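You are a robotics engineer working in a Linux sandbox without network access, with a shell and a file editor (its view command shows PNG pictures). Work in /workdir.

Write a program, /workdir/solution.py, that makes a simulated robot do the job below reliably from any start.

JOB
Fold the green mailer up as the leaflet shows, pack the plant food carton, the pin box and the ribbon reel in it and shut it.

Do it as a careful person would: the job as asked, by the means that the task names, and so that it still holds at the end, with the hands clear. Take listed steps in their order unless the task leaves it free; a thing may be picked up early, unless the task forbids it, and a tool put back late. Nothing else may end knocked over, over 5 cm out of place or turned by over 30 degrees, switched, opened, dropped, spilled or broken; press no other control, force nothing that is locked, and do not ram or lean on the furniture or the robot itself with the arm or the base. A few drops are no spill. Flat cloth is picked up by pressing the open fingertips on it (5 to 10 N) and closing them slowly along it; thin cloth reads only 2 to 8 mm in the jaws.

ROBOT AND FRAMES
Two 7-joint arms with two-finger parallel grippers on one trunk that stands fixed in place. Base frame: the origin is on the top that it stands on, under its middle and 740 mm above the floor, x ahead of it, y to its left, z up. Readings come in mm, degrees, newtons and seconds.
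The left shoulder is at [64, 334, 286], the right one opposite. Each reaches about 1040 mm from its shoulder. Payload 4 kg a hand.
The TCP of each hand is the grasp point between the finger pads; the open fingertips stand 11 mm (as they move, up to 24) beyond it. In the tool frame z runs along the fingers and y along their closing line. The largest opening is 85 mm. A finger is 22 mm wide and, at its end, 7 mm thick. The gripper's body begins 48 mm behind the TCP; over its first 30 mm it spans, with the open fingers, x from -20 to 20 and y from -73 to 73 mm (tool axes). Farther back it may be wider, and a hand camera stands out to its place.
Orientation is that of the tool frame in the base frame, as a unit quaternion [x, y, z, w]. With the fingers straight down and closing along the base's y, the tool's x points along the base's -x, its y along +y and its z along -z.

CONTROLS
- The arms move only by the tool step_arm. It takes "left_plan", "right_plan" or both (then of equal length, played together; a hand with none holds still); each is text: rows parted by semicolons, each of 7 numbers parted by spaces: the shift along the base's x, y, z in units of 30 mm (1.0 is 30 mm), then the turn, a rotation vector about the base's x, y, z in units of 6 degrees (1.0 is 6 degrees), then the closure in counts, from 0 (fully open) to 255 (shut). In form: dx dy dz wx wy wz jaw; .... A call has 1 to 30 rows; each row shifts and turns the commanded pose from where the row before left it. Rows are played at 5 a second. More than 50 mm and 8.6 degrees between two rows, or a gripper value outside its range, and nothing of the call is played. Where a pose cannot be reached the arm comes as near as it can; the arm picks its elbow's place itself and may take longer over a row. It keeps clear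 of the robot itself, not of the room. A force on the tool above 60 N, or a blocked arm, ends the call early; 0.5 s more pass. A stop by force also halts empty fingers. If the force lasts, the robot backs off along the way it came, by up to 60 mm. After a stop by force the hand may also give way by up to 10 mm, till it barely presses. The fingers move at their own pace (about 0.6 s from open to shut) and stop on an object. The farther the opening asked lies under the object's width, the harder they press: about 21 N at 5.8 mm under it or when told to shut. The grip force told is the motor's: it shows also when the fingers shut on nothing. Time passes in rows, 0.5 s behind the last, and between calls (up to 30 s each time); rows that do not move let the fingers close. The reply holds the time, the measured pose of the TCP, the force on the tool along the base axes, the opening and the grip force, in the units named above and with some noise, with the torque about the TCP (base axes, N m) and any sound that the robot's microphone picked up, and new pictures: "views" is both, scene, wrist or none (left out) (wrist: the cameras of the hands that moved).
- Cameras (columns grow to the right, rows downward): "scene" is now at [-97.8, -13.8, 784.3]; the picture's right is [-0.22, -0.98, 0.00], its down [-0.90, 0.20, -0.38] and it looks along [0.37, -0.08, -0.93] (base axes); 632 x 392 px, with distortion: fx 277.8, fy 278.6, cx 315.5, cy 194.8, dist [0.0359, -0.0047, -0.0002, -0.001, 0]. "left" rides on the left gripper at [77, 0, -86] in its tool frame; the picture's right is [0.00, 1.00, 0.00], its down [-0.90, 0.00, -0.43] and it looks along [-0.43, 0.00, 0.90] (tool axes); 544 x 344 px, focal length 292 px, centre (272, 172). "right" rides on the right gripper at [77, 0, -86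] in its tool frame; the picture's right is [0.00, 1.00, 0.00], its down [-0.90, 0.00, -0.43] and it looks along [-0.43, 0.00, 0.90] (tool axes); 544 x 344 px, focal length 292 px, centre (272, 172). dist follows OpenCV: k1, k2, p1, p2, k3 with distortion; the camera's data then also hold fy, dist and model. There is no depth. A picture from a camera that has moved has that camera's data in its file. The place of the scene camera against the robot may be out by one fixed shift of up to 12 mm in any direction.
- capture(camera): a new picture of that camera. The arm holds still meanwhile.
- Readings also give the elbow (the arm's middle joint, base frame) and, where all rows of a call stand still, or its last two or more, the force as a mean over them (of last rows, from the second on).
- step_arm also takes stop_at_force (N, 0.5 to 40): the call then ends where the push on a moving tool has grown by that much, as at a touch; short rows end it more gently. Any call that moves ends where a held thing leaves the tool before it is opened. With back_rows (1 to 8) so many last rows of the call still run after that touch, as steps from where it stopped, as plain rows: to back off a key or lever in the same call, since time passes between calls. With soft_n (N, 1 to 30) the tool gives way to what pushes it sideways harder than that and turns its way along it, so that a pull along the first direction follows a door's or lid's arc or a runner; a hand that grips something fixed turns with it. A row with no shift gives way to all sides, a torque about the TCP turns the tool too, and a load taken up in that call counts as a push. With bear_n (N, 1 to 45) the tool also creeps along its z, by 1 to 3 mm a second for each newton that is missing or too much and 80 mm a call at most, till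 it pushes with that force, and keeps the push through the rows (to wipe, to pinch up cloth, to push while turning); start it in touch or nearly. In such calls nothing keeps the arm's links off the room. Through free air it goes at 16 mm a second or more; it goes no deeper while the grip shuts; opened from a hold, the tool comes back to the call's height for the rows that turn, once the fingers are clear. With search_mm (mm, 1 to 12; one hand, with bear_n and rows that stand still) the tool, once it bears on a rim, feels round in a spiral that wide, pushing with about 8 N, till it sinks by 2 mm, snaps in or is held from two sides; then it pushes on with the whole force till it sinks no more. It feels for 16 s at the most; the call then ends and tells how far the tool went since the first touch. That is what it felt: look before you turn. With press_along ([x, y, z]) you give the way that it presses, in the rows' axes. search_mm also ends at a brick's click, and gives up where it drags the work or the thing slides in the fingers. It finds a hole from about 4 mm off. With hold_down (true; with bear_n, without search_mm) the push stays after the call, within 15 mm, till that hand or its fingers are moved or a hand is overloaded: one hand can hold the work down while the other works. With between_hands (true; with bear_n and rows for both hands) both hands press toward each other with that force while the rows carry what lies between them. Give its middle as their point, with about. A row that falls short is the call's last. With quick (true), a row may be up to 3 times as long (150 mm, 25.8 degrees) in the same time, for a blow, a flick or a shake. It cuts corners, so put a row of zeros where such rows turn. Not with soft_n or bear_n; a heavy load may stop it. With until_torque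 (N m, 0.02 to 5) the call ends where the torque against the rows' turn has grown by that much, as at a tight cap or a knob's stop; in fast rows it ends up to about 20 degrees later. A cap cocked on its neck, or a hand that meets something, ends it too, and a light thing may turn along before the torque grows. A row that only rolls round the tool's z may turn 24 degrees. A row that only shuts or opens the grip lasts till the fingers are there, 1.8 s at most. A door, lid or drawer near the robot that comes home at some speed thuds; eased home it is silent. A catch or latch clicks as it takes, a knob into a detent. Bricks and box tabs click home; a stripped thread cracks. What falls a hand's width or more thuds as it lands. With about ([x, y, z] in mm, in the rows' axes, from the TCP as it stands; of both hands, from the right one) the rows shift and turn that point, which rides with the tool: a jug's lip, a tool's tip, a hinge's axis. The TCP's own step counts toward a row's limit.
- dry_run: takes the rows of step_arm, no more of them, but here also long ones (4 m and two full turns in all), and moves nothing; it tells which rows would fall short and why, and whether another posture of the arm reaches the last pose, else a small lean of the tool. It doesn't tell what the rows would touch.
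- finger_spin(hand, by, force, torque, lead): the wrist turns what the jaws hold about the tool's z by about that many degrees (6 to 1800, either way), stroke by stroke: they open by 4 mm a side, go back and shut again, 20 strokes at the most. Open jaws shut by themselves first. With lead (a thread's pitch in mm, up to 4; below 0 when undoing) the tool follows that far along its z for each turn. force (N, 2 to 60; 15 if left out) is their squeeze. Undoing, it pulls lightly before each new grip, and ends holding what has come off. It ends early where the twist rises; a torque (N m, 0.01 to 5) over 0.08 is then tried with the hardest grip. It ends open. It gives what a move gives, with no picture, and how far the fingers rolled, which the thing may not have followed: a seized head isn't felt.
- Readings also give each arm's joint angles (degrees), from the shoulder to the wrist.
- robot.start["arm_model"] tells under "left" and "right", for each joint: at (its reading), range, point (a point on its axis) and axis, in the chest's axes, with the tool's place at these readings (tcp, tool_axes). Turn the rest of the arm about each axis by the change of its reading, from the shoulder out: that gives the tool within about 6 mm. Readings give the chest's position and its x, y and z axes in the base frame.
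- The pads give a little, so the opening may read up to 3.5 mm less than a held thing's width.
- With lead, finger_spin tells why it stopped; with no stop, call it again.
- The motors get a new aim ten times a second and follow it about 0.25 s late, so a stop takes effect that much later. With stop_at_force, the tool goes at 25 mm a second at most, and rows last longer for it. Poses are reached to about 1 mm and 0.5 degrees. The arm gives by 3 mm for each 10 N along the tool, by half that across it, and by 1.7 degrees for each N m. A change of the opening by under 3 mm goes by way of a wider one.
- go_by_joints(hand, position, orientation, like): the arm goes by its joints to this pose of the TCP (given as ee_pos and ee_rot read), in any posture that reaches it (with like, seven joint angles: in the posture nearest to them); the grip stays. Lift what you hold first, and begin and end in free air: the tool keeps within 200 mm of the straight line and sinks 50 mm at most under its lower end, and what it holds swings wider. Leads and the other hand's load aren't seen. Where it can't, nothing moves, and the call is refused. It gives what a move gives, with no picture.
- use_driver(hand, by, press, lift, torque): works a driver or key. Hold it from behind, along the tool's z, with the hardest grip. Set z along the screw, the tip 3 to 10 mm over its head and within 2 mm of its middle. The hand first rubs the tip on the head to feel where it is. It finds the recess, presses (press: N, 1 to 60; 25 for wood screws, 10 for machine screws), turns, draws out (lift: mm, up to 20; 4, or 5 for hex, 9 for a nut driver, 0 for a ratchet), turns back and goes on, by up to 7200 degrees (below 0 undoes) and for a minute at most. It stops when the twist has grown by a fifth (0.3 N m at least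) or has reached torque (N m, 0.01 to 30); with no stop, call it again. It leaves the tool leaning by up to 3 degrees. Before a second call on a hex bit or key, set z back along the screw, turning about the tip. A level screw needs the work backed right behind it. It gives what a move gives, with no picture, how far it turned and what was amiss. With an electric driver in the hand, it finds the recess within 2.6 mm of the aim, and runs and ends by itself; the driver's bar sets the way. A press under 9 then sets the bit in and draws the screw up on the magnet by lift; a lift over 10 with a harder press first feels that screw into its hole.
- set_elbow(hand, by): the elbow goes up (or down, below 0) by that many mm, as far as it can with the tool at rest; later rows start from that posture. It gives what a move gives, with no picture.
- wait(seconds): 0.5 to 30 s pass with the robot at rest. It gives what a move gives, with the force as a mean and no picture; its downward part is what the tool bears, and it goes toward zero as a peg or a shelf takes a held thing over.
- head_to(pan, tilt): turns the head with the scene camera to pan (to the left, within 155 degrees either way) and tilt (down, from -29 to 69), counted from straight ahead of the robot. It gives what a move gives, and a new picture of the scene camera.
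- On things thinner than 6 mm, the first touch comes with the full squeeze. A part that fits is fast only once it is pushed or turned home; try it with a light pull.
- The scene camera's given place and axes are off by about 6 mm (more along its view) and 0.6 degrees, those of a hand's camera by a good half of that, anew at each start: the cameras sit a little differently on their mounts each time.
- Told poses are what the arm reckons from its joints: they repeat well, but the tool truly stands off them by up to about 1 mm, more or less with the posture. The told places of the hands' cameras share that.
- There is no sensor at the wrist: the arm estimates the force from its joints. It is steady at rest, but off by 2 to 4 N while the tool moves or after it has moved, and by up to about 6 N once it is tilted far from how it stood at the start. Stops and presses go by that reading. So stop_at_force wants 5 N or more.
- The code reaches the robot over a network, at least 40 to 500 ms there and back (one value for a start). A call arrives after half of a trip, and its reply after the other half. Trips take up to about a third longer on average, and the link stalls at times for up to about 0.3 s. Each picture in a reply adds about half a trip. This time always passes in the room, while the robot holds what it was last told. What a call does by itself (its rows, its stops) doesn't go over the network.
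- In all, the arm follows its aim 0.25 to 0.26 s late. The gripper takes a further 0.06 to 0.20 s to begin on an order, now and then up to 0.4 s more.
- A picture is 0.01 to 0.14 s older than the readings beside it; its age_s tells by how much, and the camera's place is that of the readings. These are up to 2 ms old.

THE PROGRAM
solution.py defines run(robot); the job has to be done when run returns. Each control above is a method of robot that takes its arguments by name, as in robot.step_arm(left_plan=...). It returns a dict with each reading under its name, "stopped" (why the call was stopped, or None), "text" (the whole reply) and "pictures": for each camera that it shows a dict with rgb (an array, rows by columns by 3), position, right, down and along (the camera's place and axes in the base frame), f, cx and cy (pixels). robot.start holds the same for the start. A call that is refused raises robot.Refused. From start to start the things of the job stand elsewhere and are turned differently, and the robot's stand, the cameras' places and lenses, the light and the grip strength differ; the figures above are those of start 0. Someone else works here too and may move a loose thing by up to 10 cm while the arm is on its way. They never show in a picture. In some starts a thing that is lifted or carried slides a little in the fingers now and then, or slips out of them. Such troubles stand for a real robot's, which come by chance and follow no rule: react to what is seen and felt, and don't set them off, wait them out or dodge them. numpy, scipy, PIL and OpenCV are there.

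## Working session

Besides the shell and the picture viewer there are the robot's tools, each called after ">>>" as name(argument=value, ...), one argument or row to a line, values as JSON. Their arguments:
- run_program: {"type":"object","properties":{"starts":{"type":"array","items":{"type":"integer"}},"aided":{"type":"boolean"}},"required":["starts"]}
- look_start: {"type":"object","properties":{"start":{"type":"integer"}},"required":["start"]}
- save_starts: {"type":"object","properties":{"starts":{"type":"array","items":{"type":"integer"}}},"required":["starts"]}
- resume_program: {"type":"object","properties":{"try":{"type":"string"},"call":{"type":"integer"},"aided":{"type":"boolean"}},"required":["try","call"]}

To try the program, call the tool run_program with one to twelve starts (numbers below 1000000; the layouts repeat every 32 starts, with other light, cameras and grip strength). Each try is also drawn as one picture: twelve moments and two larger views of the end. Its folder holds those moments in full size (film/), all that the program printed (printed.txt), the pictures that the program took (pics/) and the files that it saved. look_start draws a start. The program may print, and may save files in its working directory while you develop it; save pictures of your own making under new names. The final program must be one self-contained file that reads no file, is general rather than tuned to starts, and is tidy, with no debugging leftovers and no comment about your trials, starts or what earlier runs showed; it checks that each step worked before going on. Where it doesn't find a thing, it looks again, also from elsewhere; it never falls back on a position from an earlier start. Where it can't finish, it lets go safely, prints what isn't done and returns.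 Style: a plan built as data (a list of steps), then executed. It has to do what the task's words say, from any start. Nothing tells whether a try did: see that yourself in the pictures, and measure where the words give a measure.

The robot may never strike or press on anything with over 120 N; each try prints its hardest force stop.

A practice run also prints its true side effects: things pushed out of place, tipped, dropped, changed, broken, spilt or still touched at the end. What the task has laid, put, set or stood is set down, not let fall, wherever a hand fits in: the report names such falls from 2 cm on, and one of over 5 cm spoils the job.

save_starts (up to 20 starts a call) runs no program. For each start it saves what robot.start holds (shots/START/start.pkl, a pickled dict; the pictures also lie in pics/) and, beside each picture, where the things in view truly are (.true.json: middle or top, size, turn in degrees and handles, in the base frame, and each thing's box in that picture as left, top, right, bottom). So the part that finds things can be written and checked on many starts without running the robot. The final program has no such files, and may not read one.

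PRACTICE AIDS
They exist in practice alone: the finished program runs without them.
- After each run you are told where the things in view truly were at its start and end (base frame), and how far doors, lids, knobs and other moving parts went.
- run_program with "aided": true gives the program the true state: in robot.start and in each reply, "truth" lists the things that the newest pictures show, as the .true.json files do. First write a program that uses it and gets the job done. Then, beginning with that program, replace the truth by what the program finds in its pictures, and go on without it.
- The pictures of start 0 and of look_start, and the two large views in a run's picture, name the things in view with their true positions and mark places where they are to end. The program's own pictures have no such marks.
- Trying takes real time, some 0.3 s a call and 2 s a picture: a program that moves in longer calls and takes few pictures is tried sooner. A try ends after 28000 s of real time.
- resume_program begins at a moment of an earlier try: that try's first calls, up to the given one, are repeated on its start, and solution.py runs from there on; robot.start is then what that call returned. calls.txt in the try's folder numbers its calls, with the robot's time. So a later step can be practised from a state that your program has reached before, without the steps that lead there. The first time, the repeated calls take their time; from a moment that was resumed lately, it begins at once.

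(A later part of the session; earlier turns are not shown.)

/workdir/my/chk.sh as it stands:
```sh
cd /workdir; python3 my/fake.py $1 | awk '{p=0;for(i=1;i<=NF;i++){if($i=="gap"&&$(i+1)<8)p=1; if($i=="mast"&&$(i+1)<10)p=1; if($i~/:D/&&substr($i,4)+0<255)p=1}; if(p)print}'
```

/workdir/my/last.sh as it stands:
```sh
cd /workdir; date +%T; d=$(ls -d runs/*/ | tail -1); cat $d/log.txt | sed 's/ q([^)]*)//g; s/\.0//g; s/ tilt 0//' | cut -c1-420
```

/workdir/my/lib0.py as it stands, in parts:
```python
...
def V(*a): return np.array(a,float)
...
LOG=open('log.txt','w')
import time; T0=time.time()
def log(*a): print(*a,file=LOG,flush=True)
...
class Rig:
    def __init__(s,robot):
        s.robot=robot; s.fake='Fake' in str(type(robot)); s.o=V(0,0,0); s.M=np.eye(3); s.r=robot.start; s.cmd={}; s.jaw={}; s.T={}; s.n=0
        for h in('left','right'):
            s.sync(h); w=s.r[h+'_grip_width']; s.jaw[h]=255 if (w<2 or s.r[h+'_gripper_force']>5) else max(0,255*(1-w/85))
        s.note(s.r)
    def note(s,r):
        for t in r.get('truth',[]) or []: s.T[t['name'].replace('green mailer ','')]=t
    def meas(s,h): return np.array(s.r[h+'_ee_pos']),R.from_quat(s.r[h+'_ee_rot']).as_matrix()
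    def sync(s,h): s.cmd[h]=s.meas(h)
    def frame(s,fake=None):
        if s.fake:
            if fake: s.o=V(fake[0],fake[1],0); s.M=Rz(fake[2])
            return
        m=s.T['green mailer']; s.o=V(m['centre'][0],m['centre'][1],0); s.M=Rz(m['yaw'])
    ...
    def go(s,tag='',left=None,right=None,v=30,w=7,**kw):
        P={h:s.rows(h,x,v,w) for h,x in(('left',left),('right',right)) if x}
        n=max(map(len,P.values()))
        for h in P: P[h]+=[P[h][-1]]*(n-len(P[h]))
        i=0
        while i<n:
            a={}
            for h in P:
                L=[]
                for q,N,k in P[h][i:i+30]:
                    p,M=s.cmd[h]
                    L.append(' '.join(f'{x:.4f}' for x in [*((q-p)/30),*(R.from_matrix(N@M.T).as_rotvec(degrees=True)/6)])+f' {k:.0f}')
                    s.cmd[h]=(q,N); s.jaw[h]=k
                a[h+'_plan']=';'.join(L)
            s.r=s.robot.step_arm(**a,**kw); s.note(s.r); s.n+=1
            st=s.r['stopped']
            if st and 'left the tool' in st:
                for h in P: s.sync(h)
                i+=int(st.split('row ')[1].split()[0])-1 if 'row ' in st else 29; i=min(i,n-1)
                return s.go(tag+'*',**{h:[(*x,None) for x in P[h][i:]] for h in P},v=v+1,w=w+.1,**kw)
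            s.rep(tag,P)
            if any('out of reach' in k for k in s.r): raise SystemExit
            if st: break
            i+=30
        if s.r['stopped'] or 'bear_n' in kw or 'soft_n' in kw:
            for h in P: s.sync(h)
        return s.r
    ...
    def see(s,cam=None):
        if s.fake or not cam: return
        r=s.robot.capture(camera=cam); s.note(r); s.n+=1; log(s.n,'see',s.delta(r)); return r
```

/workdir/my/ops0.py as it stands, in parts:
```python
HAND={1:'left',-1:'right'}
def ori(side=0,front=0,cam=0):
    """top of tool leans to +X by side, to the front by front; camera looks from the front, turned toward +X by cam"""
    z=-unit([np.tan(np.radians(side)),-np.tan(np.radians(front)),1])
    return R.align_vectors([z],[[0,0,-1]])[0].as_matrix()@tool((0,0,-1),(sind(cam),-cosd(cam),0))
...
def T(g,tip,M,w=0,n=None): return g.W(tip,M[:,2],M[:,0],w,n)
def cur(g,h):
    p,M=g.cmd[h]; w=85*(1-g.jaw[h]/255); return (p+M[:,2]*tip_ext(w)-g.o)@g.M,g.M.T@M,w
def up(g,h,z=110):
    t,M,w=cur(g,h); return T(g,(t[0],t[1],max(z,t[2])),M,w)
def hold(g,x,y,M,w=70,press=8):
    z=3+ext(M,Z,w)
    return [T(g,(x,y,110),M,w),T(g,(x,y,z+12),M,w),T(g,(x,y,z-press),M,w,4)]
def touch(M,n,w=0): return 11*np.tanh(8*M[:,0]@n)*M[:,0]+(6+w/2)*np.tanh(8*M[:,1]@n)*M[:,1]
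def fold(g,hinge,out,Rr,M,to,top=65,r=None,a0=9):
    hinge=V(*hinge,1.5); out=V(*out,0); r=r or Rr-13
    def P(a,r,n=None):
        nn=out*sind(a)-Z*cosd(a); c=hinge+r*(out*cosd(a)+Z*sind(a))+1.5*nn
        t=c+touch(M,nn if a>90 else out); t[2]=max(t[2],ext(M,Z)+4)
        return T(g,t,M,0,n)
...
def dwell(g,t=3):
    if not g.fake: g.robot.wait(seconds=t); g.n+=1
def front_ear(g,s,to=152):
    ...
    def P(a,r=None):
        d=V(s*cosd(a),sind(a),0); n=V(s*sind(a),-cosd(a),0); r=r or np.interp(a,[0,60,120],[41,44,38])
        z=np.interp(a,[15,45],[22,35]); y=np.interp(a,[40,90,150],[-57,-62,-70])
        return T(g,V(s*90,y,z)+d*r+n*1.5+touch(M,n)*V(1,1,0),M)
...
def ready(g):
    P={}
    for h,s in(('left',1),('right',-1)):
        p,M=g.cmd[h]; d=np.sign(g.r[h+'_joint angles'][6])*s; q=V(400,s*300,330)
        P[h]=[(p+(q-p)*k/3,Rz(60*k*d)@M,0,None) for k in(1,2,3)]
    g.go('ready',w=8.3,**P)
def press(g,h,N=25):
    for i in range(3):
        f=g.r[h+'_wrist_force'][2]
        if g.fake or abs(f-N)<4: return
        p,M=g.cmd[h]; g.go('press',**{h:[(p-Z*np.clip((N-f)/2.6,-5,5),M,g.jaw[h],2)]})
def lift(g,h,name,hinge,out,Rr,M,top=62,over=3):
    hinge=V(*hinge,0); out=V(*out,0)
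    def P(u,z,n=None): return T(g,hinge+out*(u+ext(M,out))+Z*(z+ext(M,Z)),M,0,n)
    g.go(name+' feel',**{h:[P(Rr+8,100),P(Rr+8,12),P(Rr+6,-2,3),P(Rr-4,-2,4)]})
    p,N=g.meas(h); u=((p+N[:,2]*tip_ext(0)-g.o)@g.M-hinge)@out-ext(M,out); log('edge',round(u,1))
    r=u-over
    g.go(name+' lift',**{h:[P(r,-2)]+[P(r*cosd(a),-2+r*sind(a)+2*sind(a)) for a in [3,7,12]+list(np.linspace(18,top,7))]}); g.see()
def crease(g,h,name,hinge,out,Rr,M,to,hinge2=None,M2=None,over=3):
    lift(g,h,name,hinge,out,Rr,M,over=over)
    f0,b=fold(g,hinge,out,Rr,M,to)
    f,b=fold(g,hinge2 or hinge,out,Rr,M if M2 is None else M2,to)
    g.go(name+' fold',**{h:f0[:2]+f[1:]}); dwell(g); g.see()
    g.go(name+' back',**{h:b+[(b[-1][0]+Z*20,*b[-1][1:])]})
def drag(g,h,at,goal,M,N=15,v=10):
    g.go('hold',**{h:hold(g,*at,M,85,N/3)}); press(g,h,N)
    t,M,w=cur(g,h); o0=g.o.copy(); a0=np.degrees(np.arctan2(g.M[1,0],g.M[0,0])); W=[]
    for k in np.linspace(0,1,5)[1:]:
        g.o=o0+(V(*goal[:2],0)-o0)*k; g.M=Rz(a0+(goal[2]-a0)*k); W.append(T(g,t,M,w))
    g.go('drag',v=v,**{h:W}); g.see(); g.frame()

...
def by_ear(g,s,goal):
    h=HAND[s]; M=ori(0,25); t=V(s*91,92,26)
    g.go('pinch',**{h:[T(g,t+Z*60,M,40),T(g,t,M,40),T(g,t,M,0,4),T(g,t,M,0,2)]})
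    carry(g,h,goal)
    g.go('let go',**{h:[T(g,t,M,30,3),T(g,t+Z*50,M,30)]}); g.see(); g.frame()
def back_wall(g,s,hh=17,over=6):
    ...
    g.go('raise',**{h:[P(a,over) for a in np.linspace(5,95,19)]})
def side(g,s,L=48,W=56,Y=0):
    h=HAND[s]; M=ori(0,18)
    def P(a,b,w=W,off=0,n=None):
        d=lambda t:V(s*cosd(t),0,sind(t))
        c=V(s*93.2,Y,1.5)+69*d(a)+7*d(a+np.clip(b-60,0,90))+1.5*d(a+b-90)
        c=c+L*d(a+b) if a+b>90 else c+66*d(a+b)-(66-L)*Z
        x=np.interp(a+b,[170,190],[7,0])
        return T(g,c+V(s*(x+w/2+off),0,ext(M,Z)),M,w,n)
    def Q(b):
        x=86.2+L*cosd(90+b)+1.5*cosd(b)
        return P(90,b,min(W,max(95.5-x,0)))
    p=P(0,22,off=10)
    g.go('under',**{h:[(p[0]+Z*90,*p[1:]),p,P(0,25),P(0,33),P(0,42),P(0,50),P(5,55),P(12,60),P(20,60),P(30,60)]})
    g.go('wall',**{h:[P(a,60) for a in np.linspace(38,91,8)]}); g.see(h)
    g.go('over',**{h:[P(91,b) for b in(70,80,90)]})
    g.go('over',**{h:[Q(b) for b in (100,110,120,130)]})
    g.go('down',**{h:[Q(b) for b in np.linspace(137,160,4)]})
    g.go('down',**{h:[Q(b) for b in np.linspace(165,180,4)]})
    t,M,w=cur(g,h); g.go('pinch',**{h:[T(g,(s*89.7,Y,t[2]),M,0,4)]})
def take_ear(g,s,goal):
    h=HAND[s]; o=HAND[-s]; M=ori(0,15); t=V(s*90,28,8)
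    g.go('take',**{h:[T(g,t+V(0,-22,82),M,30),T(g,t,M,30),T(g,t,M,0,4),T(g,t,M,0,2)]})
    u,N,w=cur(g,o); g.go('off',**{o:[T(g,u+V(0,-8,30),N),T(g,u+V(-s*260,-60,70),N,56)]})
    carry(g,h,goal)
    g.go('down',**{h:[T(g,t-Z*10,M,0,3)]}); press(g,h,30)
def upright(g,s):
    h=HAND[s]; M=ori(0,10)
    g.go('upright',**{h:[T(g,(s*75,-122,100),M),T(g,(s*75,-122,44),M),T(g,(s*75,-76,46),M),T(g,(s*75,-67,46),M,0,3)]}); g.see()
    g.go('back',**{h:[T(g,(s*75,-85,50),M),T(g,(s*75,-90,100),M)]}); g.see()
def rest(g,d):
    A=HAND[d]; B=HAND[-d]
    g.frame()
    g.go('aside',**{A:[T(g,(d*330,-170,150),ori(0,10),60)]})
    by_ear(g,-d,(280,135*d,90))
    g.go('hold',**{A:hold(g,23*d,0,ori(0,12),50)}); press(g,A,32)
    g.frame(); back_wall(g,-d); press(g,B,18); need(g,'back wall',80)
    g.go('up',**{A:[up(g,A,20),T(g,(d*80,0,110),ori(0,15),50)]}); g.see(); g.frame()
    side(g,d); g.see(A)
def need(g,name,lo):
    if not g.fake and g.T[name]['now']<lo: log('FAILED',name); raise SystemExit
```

View /workdir/my/b.png

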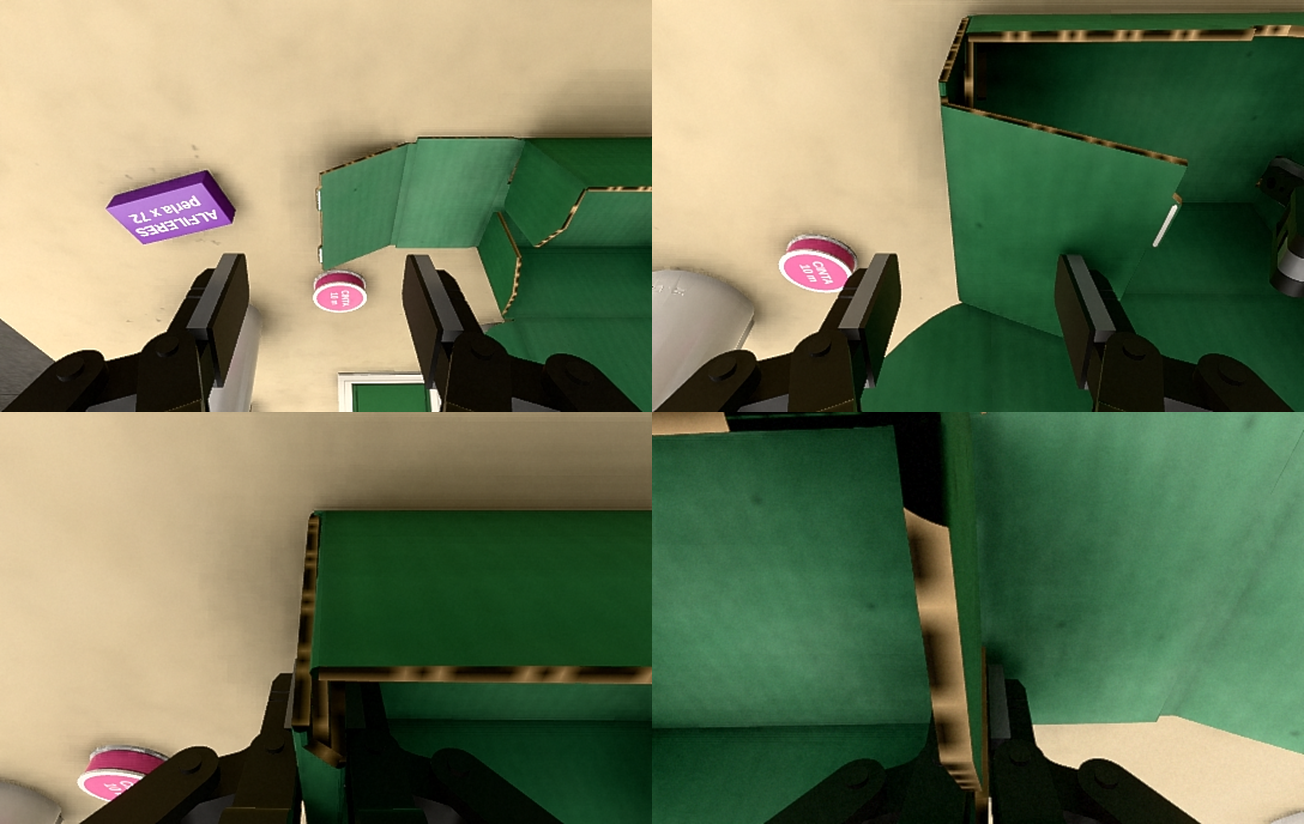

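```bash
cd /workdir
python3 - <<'E'
s=open('my/lib0.py').read()
s=s.replace("        s.note(s.r)\n    def note","""        s.note(s.r)
        if RES and not s.fake:
            s.n=RES[0]
            for h,(p,M,j) in zip(('left','right'),RES[1]): s.cmd[h]=(np.array(p),np.array(M)); s.jaw[h]=j
    def keep(s): print([s.n,[(s.cmd[h][0].tolist(),s.cmd[h][1].tolist(),float(s.jaw[h])) for h in('left','right')]],file=CMD,flush=True)
    def note""").replace("import time; T0","CMD=open('cmd.txt','w')\nimport time; T0")
s=s.replace("""                for h in P: s.sync(h)
                i+=""","""                for h in s.cmd:
                    if h not in P: P[h]=[(*s.cmd[h],s.jaw[h])]*n
                    s.sync(h)
                s.keep()
                i+=""").replace("""            for h in P: s.sync(h)
        return s.r""","""            for h in (s.cmd if s.r['stopped'] else P): s.sync(h)
        s.keep()
        if s.r['stopped'] and 'limit' in s.r['stopped']: raise SystemExit
        return s.r""")
open('my/lib0.py','w').write(s)
s=open('my/ops0.py').read()
s=s.replace("def side(g,s,L=48,W=56,Y=0):\n    h=HAND[s]; M=ori(0,18)\n    def P(a,b,w=W,off=0,n=None):\n","def side(g,s,L=48,W=56,Y=8):\n    h=HAND[s]\n    def P(a,b,w=W,off=0,n=None):\n        M=ori(0,np.interp(a,[30,90],[18,28]))\n")
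s=s.replace("; g.see(h)\n    g.go('over'","\n    g.go('over'")
s=s.replace("    t,M,w=cur(g,h); g.go('pinch',**{h:[T(g,(s*89.7,Y,t[2]),M,0,4)]})\n","""    t,M,w=cur(g,h)
    for z in(21,18,15,12,9,6,3):
        g.go('deeper',**{h:[T(g,(s*89.7,Y,z),M,9,2)]})
        if g.r[h+'_wrist_force'][2]>25: break
    g.go('pinch',**{h:[T(g,(s*89.7,Y,z),M,0,4)]})
""").replace("t=V(s*90,28,8)","t=V(s*90,28,10)").replace("t-Z*10,M,0,3","t-Z*12,M,0,3")
a=s.index("def rest("); b=s.index("def need(")
s=s[:a]+'''def rest(g,d):
    A=HAND[d]; B=HAND[-d]
    g.frame()
    g.go('aside',**{A:[T(g,(d*330,-170,150),ori(0,10),60)]})
    by_ear(g,-d,(305,142*d,90))
    g.go('hold',**{A:hold(g,23*d,0,ori(0,12),50)}); press(g,A,36)
    g.frame(); back_wall(g,-d); press(g,B,18); g.see('scene'); need(g,'back wall',80)
    g.go('up',**{A:[up(g,A,20),T(g,(d*30,0,50),ori(0,15),40),T(g,(d*50,0,90),ori(0,15),30)]}); g.frame()
    take_ear(g,d,(235,0,90)); g.see(B); g.frame()
    side(g,-d); g.see(B)
'''+s[b:]
open('my/ops0.py','w').write(s)
E
cat > my/mk.sh <<'E'
cd /workdir
if [ -n "$2" ]; then python3 -c "
L=[eval(l) for l in open('runs/$2/cmd.txt')]; r=[x for x in L if x[0]<=$3][-1]; r[0]=$3; print('RES=',r)" > solution.py; else echo RES=None > solution.py; fi
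cat my/lib0.py my/ops0.py my/${1:-e2}.py >> solution.py
E
cat > my/e2.py <<'E'
def run(robot):
    d=-1
    g=Rig(robot); g.frame((252,-53,93)); ready(g); M=ori(0,25)
    g.go('shove',right=[T(g,(-265,-30,60),M),T(g,(-265,-30,10),M),T(g,(-440,-20,10),M),T(g,(-420,-30,120),M)],left=[T(g,(310,-10,60),M),T(g,(310,-10,10),M),T(g,(440,-10,10),M),T(g,(400,-60,120),M)])
    drag(g,'right',(0,10),(200,20,93),ori(0,0),15,10)
    if g.fake: g.frame((214,-8,92))
    g.go('up',right=[up(g,'right',100)])
    for s in(d,-d):
        g.frame(); h=HAND[s]; o=HAND[-s]
        g.go('aside',**{h:[T(g,(s*150,-140,130),ori(0,0))]})
        g.go('hold',**{o:hold(g,-s*66,32,ori(0,3),60)}); press(g,o,36)
        if s==d:
            lift(g,h,'front',(22*s,-56.5),(0,-1),69,ori(0,0),over=8); need(g,'front wall',45); g.frame()
            f0,b=fold(g,(22*s,-56.5),(0,-1),69,ori(0,0),150); f,b=fold(g,(72*s,-56.5),(0,-1),69,ori(15*s,15),153)
            g.go('fold',**{h:f0[:2]+f[1:]}); dwell(g,7); g.go('back',**{h:b})
        g.frame(); front_ear(g,s,158)
        if s!=d: upright(g,s)
        lift(g,h,'inner',(s*169.2,0),(s,0),66,ori(0,22),70,over=4)
        t,M,w=cur(g,h); g.go('up',**{h:[T(g,t+V(s*6,0,10),M),T(g,t+V(s*10,0,40),M)]})
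        crease(g,h,'bear',(s*90,75),(s,0),50,ori(0,30),162,(s*90,68),ori(s*8,30),over=4)
        g.go('up',**{o:[up(g,o)]}); g.see('scene')
    rest(g,d)
E
sh my/mk.sh e2; sh my/chk.sh 27
```

```text
21 bear fold t=70 r:D287 q5 41 q6 34-46 q7 15 gap -0 mast 76 leaf 77
37 bear fold t=112 l:D280 q5 -45 q6 32-45 q7 -18 gap -0 mast 64 leaf 86
44 hold t=131 r:D356 q5 11 q6 29-58 q7 23 gap 7 mast 135 leaf -24
47 up t=140 r:D359 q5 10 q6 33-50 q7 19 gap -6 mast 182 leaf -13
```

>>> run_program(
  starts=[27],
  aided=true,
)

```text
start 27: the program ran to its end; ended at 191 s after 81 calls; force stops 0; side effects: sample box is still touched; sample box lid is still touched; sample box left back ear is still touched; sample box right side is still touched; sample box right roll is still touched; sample box right inner is still touched; picture: runs/027_start27/film.png
truly, at the start (base frame, mm): green mailer middle [252.0, -53.0, 2.0], turned 93.0 degrees; plant food carton middle [298.0, -399.0, 8.0], turned 116.0 degrees; green mailer inside top [248.0, -53.0, 3.0], turned 93.0 degrees; pin box middle [242.0, 330.0, 8.0], turned 108.0 degrees; ribbon reel middle [133.0, 195.0, 8.0], turned 179.0 degrees; green mailer right front ear middle [337.0, 66.0, 2.0], turned to -0.0 degrees (shut 90.0, open 0.0); green mailer right inner wall middle [243.0, 150.0, 2.0], turned to 0.0 degrees (shut 90.0, open 0.0); green mailer right wall top middle [245.0, 113.0, 2.0], turned to 0.0 degrees (shut 90.0, open 0.0); green mailer right outer wall middle [247.0, 75.0, 2.0], turned to -0.0 degrees (shut 90.0, open 0.0); green mailer front wall middle [343.0, -49.0, 2.0], turned to 0.0 degrees (shut 90.0, open 0.0); green mailer left front ear middle [347.0, -164.0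, 2.0], turned to -0.0 degrees (shut 90.0, open 0.0); green mailer left inner wall middle [261.0, -256.0, 2.0], turned to 0.0 degrees (shut 90.0, open 0.0); green mailer right back ear middle [158.0, 58.0, 2.0], turned to 0.0 degrees (shut 90.0, open 0.0); green mailer left wall top middle [260.0, -218.0, 2.0], turned to 0.0 degrees (shut 90.0, open 0.0); green mailer left outer wall middle [258.0, -181.0, 2.0], turned to -0.0 degrees (shut 90.0, open 0.0); green mailer back wall middle [161.0, -57.0, 2.0], turned to -0.0 degrees (shut 90.0, open 0.0)
truly, at the end (base frame, mm): green mailer middle [274.0, -44.0, 2.0], turned 58.0 degrees; plant food carton middle [295.0, -550.0, 8.0], turned 114.0 degrees; green mailer inside top [270.0, -41.0, 3.0], turned 58.0 degrees; pin box middle [238.0, 437.0, 8.0], turned 102.0 degrees; ribbon reel middle [124.0, 196.0, 8.0], turned -175.0 degrees; green mailer left back ear middle [204.0, -91.0, 34.0], turned to 121.6 degrees (shut 90.0, open 0.0); green mailer right outer wall middle [323.0, 36.0, 36.0], turned to 90.0 degrees (shut 90.0, open 0.0); green mailer right front ear middle [350.0, 15.0, 37.0], turned to 89.6 degrees (shut 90.0, open 0.0); green mailer left front ear middle [256.0, -138.0, 37.0], turned to 90.7 degrees (shut 90.0, open 0.0); green mailer left outer wall middle [206.0, -152.0, 2.0], turned to 0.2 degrees (shut 90.0, open 0.0); green mailer back wall middle [226.0, -14.0, 36.0], turned to 91.2 degrees (shut 90.0, open 0.0); green mailer left wall top middle [186.0, -185.0, 2.0], turned to -0.1 degrees (shut 90.0, open 0.0); green mailer front wall middle [324.0, -75.0, 36.0], turned to 85.1 degrees (shut 90.0, open 0.0); green mailer left lid wing middle [165.0, -103.0, 125.0], turned to 0.3 degrees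 (shut 90.0, open 0.0); green mailer right lid wing middle [278.0, 80.0, 125.0], turned to -1.4 degrees (shut 90.0, open 0.0); green mailer lid middle [222.0, -11.0, 125.0], turned to -7.4 degrees (shut 90.0, open 0.0)
truly, parts that move: green mailer right front ear turns from 90 (shut) to 0 (open) degrees: -0 at the start, -24.6 to 160.4 on the way, 89.6 at the end; green mailer right inner wall turns from 90 (shut) to 0 (open) degrees: 0 at the start, 0 to 136.9 on the way, 111.2 at the end; green mailer right wall top turns from 90 (shut) to 0 (open) degrees: 0 at the start, 0 to 68.8 on the way, 68.8 at the end; green mailer right outer wall turns from 90 (shut) to 0 (open) degrees: -0 at the start, -0.1 to 90.5 on the way, 90 at the end; green mailer front wall turns from 90 (shut) to 0 (open) degrees: 0 at the start, 0 to 145.5 on the way, 85.1 at the end; green mailer left front ear turns from 90 (shut) to 0 (open) degrees: -0 at the start, -24.6 to 161 on the way, 90.7 at the end; green mailer left inner wall turns from 90 (shut) to 0 (open) degrees: 0 at the start, 0 to 62.6 on the way, 27.3 at the end; green mailer right back ear turns from 90 (shut) to 0 (open) degrees: 0 at the start, 0 to 157.9 on the way, 89.6 at the end
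```

```bash
cd /workdir; sh my/last.sh | sed 's/ | ([lr] F([^)]*))//' | grep -v '> *$'
```

```text
16:28:28
1 ready t=6 | l (345,-165,318) e(1,1,-1) F(-1,2,0) w85 | r (-254,-135,319) e(0,0,0) F(0,0,0) w85 >  @=252,-53,2,93,0  
4 drag t=18 | r (-1,7,2) e(-1,-3,4) F(-4,-3,10) w86 >  @=213,-10,2,93,0  
edge 68.9
10 front lift t=34 | r (-22,-103,58) e(0,-7,5) F(-3,-8,6) w0 >  FW=59  
11 fold t=39 | r (-66,-23,33) e(0,-6,6) F(-4,-8,14) w0 >  LFE=-14 FW=143 RFE=-14  
13 back t=48 | r (-69,-87,93) e(1,-2,1) F(-1,-1,1) w0 >  LFE=-10 RFE=-10 FW=85  
14 ear t=52 | r (-128,-40,36) e(0,-1,1) F(0,-1,-1) w0 >  LFE=44 FW=89  
15 ear t=54 | r (-61,-45,36) e(0,-1,1) F(0,0,1) w0 >  LFE=161 FW=70  
17 back t=59 | r (-105,-31,36) e(0,-2,1) F(0,-2,1) w0 >  LFE=92  
edge 65.7
20 inner lift t=66 | r (-198,-1,65) e(-2,-1,3) F(-6,-2,9) w0 >  LIW=63 LWT=6  
21 up t=68 | r (-205,-1,103) e(1,-1,1) F(-1,-1,0) w0 >  LIW=28 LWT=0  
edge 50.7
23 bear lift t=74 | r (-120,74,50) e(-2,-1,3) F(-7,-1,7) w0 >  LBE=60  
24 bear fold t=78 | r (-60,76,21) e(1,-2,1) F(-1,0,2) w0 >  LBE=158  
26 bear back t=83 | r (-103,69,98) e(1,-2,1) F(0,-1,0) w0 >  LBE=90  
29 see 
34 ear t=96 | l (129,-38,35) e(1,1,0) F(-1,0,-1) w0 >  RFE=46 FW=89  
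35 ear t=99 | l (61,-44,36) e(0,0,1) F(-2,2,1) w0 >  RFE=160 FW=70  
37 back t=104 | l (105,-29,36) e(0,1,1) F(-1,-1,1) w0 >  RFE=92  
39 upright t=108 | l (76,-67,47) e(1,0,1) F(-2,0,1) w0 >  FW=92  
40 back t=109 | l (76,-90,102) e(1,0,2) F(-2,0,1) w0 >  FW=86  
edge 66.2
42 inner lift t=116 | l (198,1,66) e(2,1,4) F(3,1,6) w0 >  RIW=61 RWT=8  
43 up t=117 | l (206,0,104) e(0,0,2) F(-1,2,0) w0 >  RIW=26 RWT=0  
edge 51.2
45 bear lift t=123 | l (120,77,50) e(2,2,3) F(3,0,5) w0 >  RBE=61  
46 bear fold t=127 | l (61,78,20) e(0,0,1) F(-1,1,2) w0 >  RBE=158  
48 bear back t=132 | l (104,71,98) e(0,0,1) F(-2,1,-1) w0 >  RBE=90  
51 see 
53 pinch t=142 | l (91,92,26) e(0,0,0) F(-1,1,1) w3 >  @=211,-9,2,92,0  
54 carry t=145 | l (91,92,26) e(0,0,0) F(-2,0,0) w3 >  @=304,-141,2,90,0  
59 raise t=158 | l (89,38,68) e(-1,1,6) F(0,6,15) w0 >  @=306,-140,2,89,0 RBE=92 BW=92 L=-6  
60 see 
63 off t=167 | l (349,-20,132) e(0,0,0) F(-1,-1,1) w56 >  L=-1  
64 carry t=169 | r (-90,27,10) e(0,0,0) F(-2,-1,3) w3 >  L=-9  
66 see  @=275,-44,2,57,0 RBE=87
67 under t=174 | l (195,8,91) e(0,0,0) F(0,-1,-2) w56 >  RIW=55 RWT=11 ROW=30  
68 wall t=176 | l (85,8,107) e(-1,0,0) F(1,1,2) w56 >  RIW=57 RLW=-3 ROW=84 RBE=89  
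69 over t=177 | l (77,5,89) e(6,-2,7) F(14,3,17) w57 >  RIW=73 RWT=13  
70 over t=179 | l (72,7,48) e(-1,0,0) F(-1,0,0) w48 >  @=272,-45,2,59,0 RIW=119 RWT=10 ROW=88  
71 down t=181 | l (80,8,33) e(-2,0,2) F(-4,1,5) w28 >  RIW=137 ROW=90 RWT=18 RFE=90  
72 down t=182 | l (87,8,28) e(-3,0,0) F(-9,1,2) w14 >  RIW=127 RWT=45  
73 deeper t=184 | l (89,8,25) e(-1,0,4) F(-4,1,9) w11 >  RIW=122 RWT=56  
74 deeper t=184 | l (89,7,20) e(0,-1,2) F(-5,0,6) w10 >  RIW=121 RWT=58  
76 deeper t=186 | l (89,7,15) e(0,-1,3) F(-1,0,9) w10 >  RWT=60  
77 deeper t=187 | l (89,6,14) e(0,-1,6) F(-3,0,14) w10 >  RIW=118  
78 deeper t=188 | l (90,6,14) e(0,-2,8) F(-3,1,20) w10 >  RIW=113 RWT=67  
79 deeper t=189 | l (90,6,13) e(0,-2,10) F(-2,3,25) w10 >  RLW=-1  
80 pinch t=191 | l (90,4,13) e(0,-3,10) F(-1,6,23) w10 >  @=274,-44,2,58,0 RWT=69  
81 see  L=-7
```

```bash
cd /workdir && ls && cat my/lib0.py
```

```text
cmd.txt
log.txt
my
pics
runs
shots
solution.py
start0
import numpy as np, json
from scipy.spatial.transform import Rotation as R, Slerp
def V(*a): return np.array(a,float)
def unit(v): v=np.array(v,float); return v/np.linalg.norm(v)
def Rz(d): return R.from_euler('z',d,degrees=True).as_matrix()
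def Rx(d): return R.from_euler('x',d,degrees=True).as_matrix()
def Ry(d): return R.from_euler('y',d,degrees=True).as_matrix()
def sind(a): return np.sin(np.radians(a))
def cosd(a): return np.cos(np.radians(a))
def tool(z,x):
    z=unit(z); x=np.array(x,float); x=unit(x-z*(x@z)); return np.stack([x,np.cross(z,x),z],1)
def look_pose(cam, target, up):
    a=unit(np.array(target,float)-np.array(cam,float))
    r=unit(np.cross(a,up)); d=np.cross(a,r)
    M=np.stack([r,d,a],1)@np.array([[0,1,0],[-0.9026,0,-0.4305],[-0.4305,0,0.9026]])
    return np.array(cam)-M@np.array([77,0,-86.]),M
def tip_ext(w):
    return np.sqrt(57.15**2-(w/2-5.0)**2)-43.1+11
LOG=open('log.txt','w')
CMD=open('cmd.txt','w')
import time; T0=time.time()
def log(*a): print(*a,file=LOG,flush=True)
def f3(v): return '('+','.join(str(int(round(x))) for x in v)+')'
class Rig:
    def __init__(s,robot):
        s.robot=robot; s.fake='Fake' in str(type(robot)); s.o=V(0,0,0); s.M=np.eye(3); s.r=robot.start; s.cmd={}; s.jaw={}; s.T={}; s.n=0
        for h in('left','right'):
            s.sync(h); w=s.r[h+'_grip_width']; s.jaw[h]=255 if (w<2 or s.r[h+'_gripper_force']>5) else max(0,255*(1-w/85))
        s.note(s.r)
        if RES and not s.fake:
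            s.n=RES[0]
            for h,(p,M,j) in zip(('left','right'),RES[1]): s.cmd[h]=(np.array(p),np.array(M)); s.jaw[h]=j
    def keep(s): print([s.n,[(s.cmd[h][0].tolist(),s.cmd[h][1].tolist(),float(s.jaw[h])) for h in('left','right')]],file=CMD,flush=True)
    def note(s,r):
        for t in r.get('truth',[]) or []: s.T[t['name'].replace('green mailer ','')]=t
    def meas(s,h): return np.array(s.r[h+'_ee_pos']),R.from_quat(s.r[h+'_ee_rot']).as_matrix()
    def sync(s,h): s.cmd[h]=s.meas(h)
    def frame(s,fake=None):
        if s.fake:
            if fake: s.o=V(fake[0],fake[1],0); s.M=Rz(fake[2])
            return
        m=s.T['green mailer']; s.o=V(m['centre'][0],m['centre'][1],0); s.M=Rz(m['yaw'])
    def W(s,tip,z=(0,0,-1),x=(0,1,0),w=0,n=None):
        M=s.M@tool(z,x); p=s.o+s.M@np.array(tip,float)-M[:,2]*tip_ext(max(w,0))
        return (p,M,float(np.clip(255*(1-w/85),0,255)),n)
    def rows(s,h,wps,v,w):
        p,M=s.cmd[h]; j=s.jaw[h]; out=[]
        for (q,N,k,n) in wps:
            rv=R.from_matrix(N@M.T).as_rotvec(degrees=True)
            n=max(n or 1,int(np.ceil(max(np.linalg.norm(q-p)/v,np.linalg.norm(rv)/w))))
            for t in np.arange(1,n+1)/n: out.append((p+(q-p)*t,R.from_rotvec(rv*t,degrees=True).as_matrix()@M,j+(k-j)*t))
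            p,M,j=q,N,k
        return out
    def go(s,tag='',left=None,right=None,v=30,w=7,**kw):
        P={h:s.rows(h,x,v,w) for h,x in(('left',left),('right',right)) if x}
        n=max(map(len,P.values()))
        for h in P: P[h]+=[P[h][-1]]*(n-len(P[h]))
        i=0
        while i<n:
            a={}
            for h in P:
                L=[]
                for q,N,k in P[h][i:i+30]:
                    p,M=s.cmd[h]
                    L.append(' '.join(f'{x:.4f}' for x in [*((q-p)/30),*(R.from_matrix(N@M.T).as_rotvec(degrees=True)/6)])+f' {k:.0f}')
                    s.cmd[h]=(q,N); s.jaw[h]=k
                a[h+'_plan']=';'.join(L)
            s.r=s.robot.step_arm(**a,**kw); s.note(s.r); s.n+=1
            st=s.r['stopped']
            if st and 'left the tool' in st:
                for h in s.cmd:
                    if h not in P: P[h]=[(*s.cmd[h],s.jaw[h])]*n
                    s.sync(h)
                s.keep()
                i+=int(st.split('row ')[1].split()[0])-1 if 'row ' in st else 29; i=min(i,n-1)
                return s.go(tag+'*',**{h:[(*x,None) for x in P[h][i:]] for h in P},v=v+1,w=w+.1,**kw)
            s.rep(tag,P)
            if any('out of reach' in k for k in s.r): raise SystemExit
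            if st: break
            i+=30
        if s.r['stopped'] or 'bear_n' in kw or 'soft_n' in kw:
            for h in (s.cmd if s.r['stopped'] else P): s.sync(h)
        s.keep()
        if s.r['stopped'] and 'limit' in s.r['stopped']: raise SystemExit
        return s.r
    def rep(s,tag,hands=('left','right')):
        r=s.r; o=f"{s.n} {tag} t={r['clock']:.0f}"
        if s.fake: return log(o,s.robot.info)
        for h in('left','right'):
            p,M=s.meas(h); w=r[h+'_grip_width']
            if h not in hands:
                if np.linalg.norm(r[h+'_wrist_force'])>6: o+=f" | ({h[0]} F{f3(np.array(r[h+'_wrist_force'])@s.M)})"
                continue
            o+=f" | {h[0]} {f3((p+M[:,2]*tip_ext(w)-s.o)@s.M)} e{f3((p-s.cmd[h][0])@s.M)} F{f3(np.array(r[h+'_wrist_force'])@s.M)} w{w:.0f} q{f3(r[h+'_joint angles'][2:])}"
        ex={k:v for k,v in r.items() if v and k not in s.robot.start and k not in('truth','pictures') and 'allow a turn' not in k and 'mean force' not in k and 'so far' not in k and not k.startswith('stopped')}
        log(o,'>',s.delta(r),(r['stopped'] or '')[:300],ex or '')
    def joints(s,h,wp,like=None):
        kw={'like':like} if like else {}
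        s.r=s.robot.go_by_joints(hand=h,position=list(wp[0]),orientation=list(R.from_matrix(wp[1]).as_quat()),**kw); s.n+=1; s.cmd[h]=wp[:2]; s.rep('joints',[h]); s.sync(h)
    def delta(s,r):
        o=''; P=s.__dict__.setdefault('P',{})
        for t in r.get('truth',[]):
            n=t['name']
            if n=='green mailer': k='@'; v=V(*t['centre'],t['yaw'],t['tilt'])
            elif 'now' in t: k=''.join(w[0] for w in n.split()[2:]).upper(); v=V(t['now'])
            else: continue
            if np.abs(v-P.get(k,0)).max()>1.4: o+=f" {k}={f3(v)[1:-1]}"; P[k]=v
        return o
    def see(s,cam=None):
        if s.fake or not cam: return
        r=s.robot.capture(camera=cam); s.note(r); s.n+=1; log(s.n,'see',s.delta(r)); return r
```

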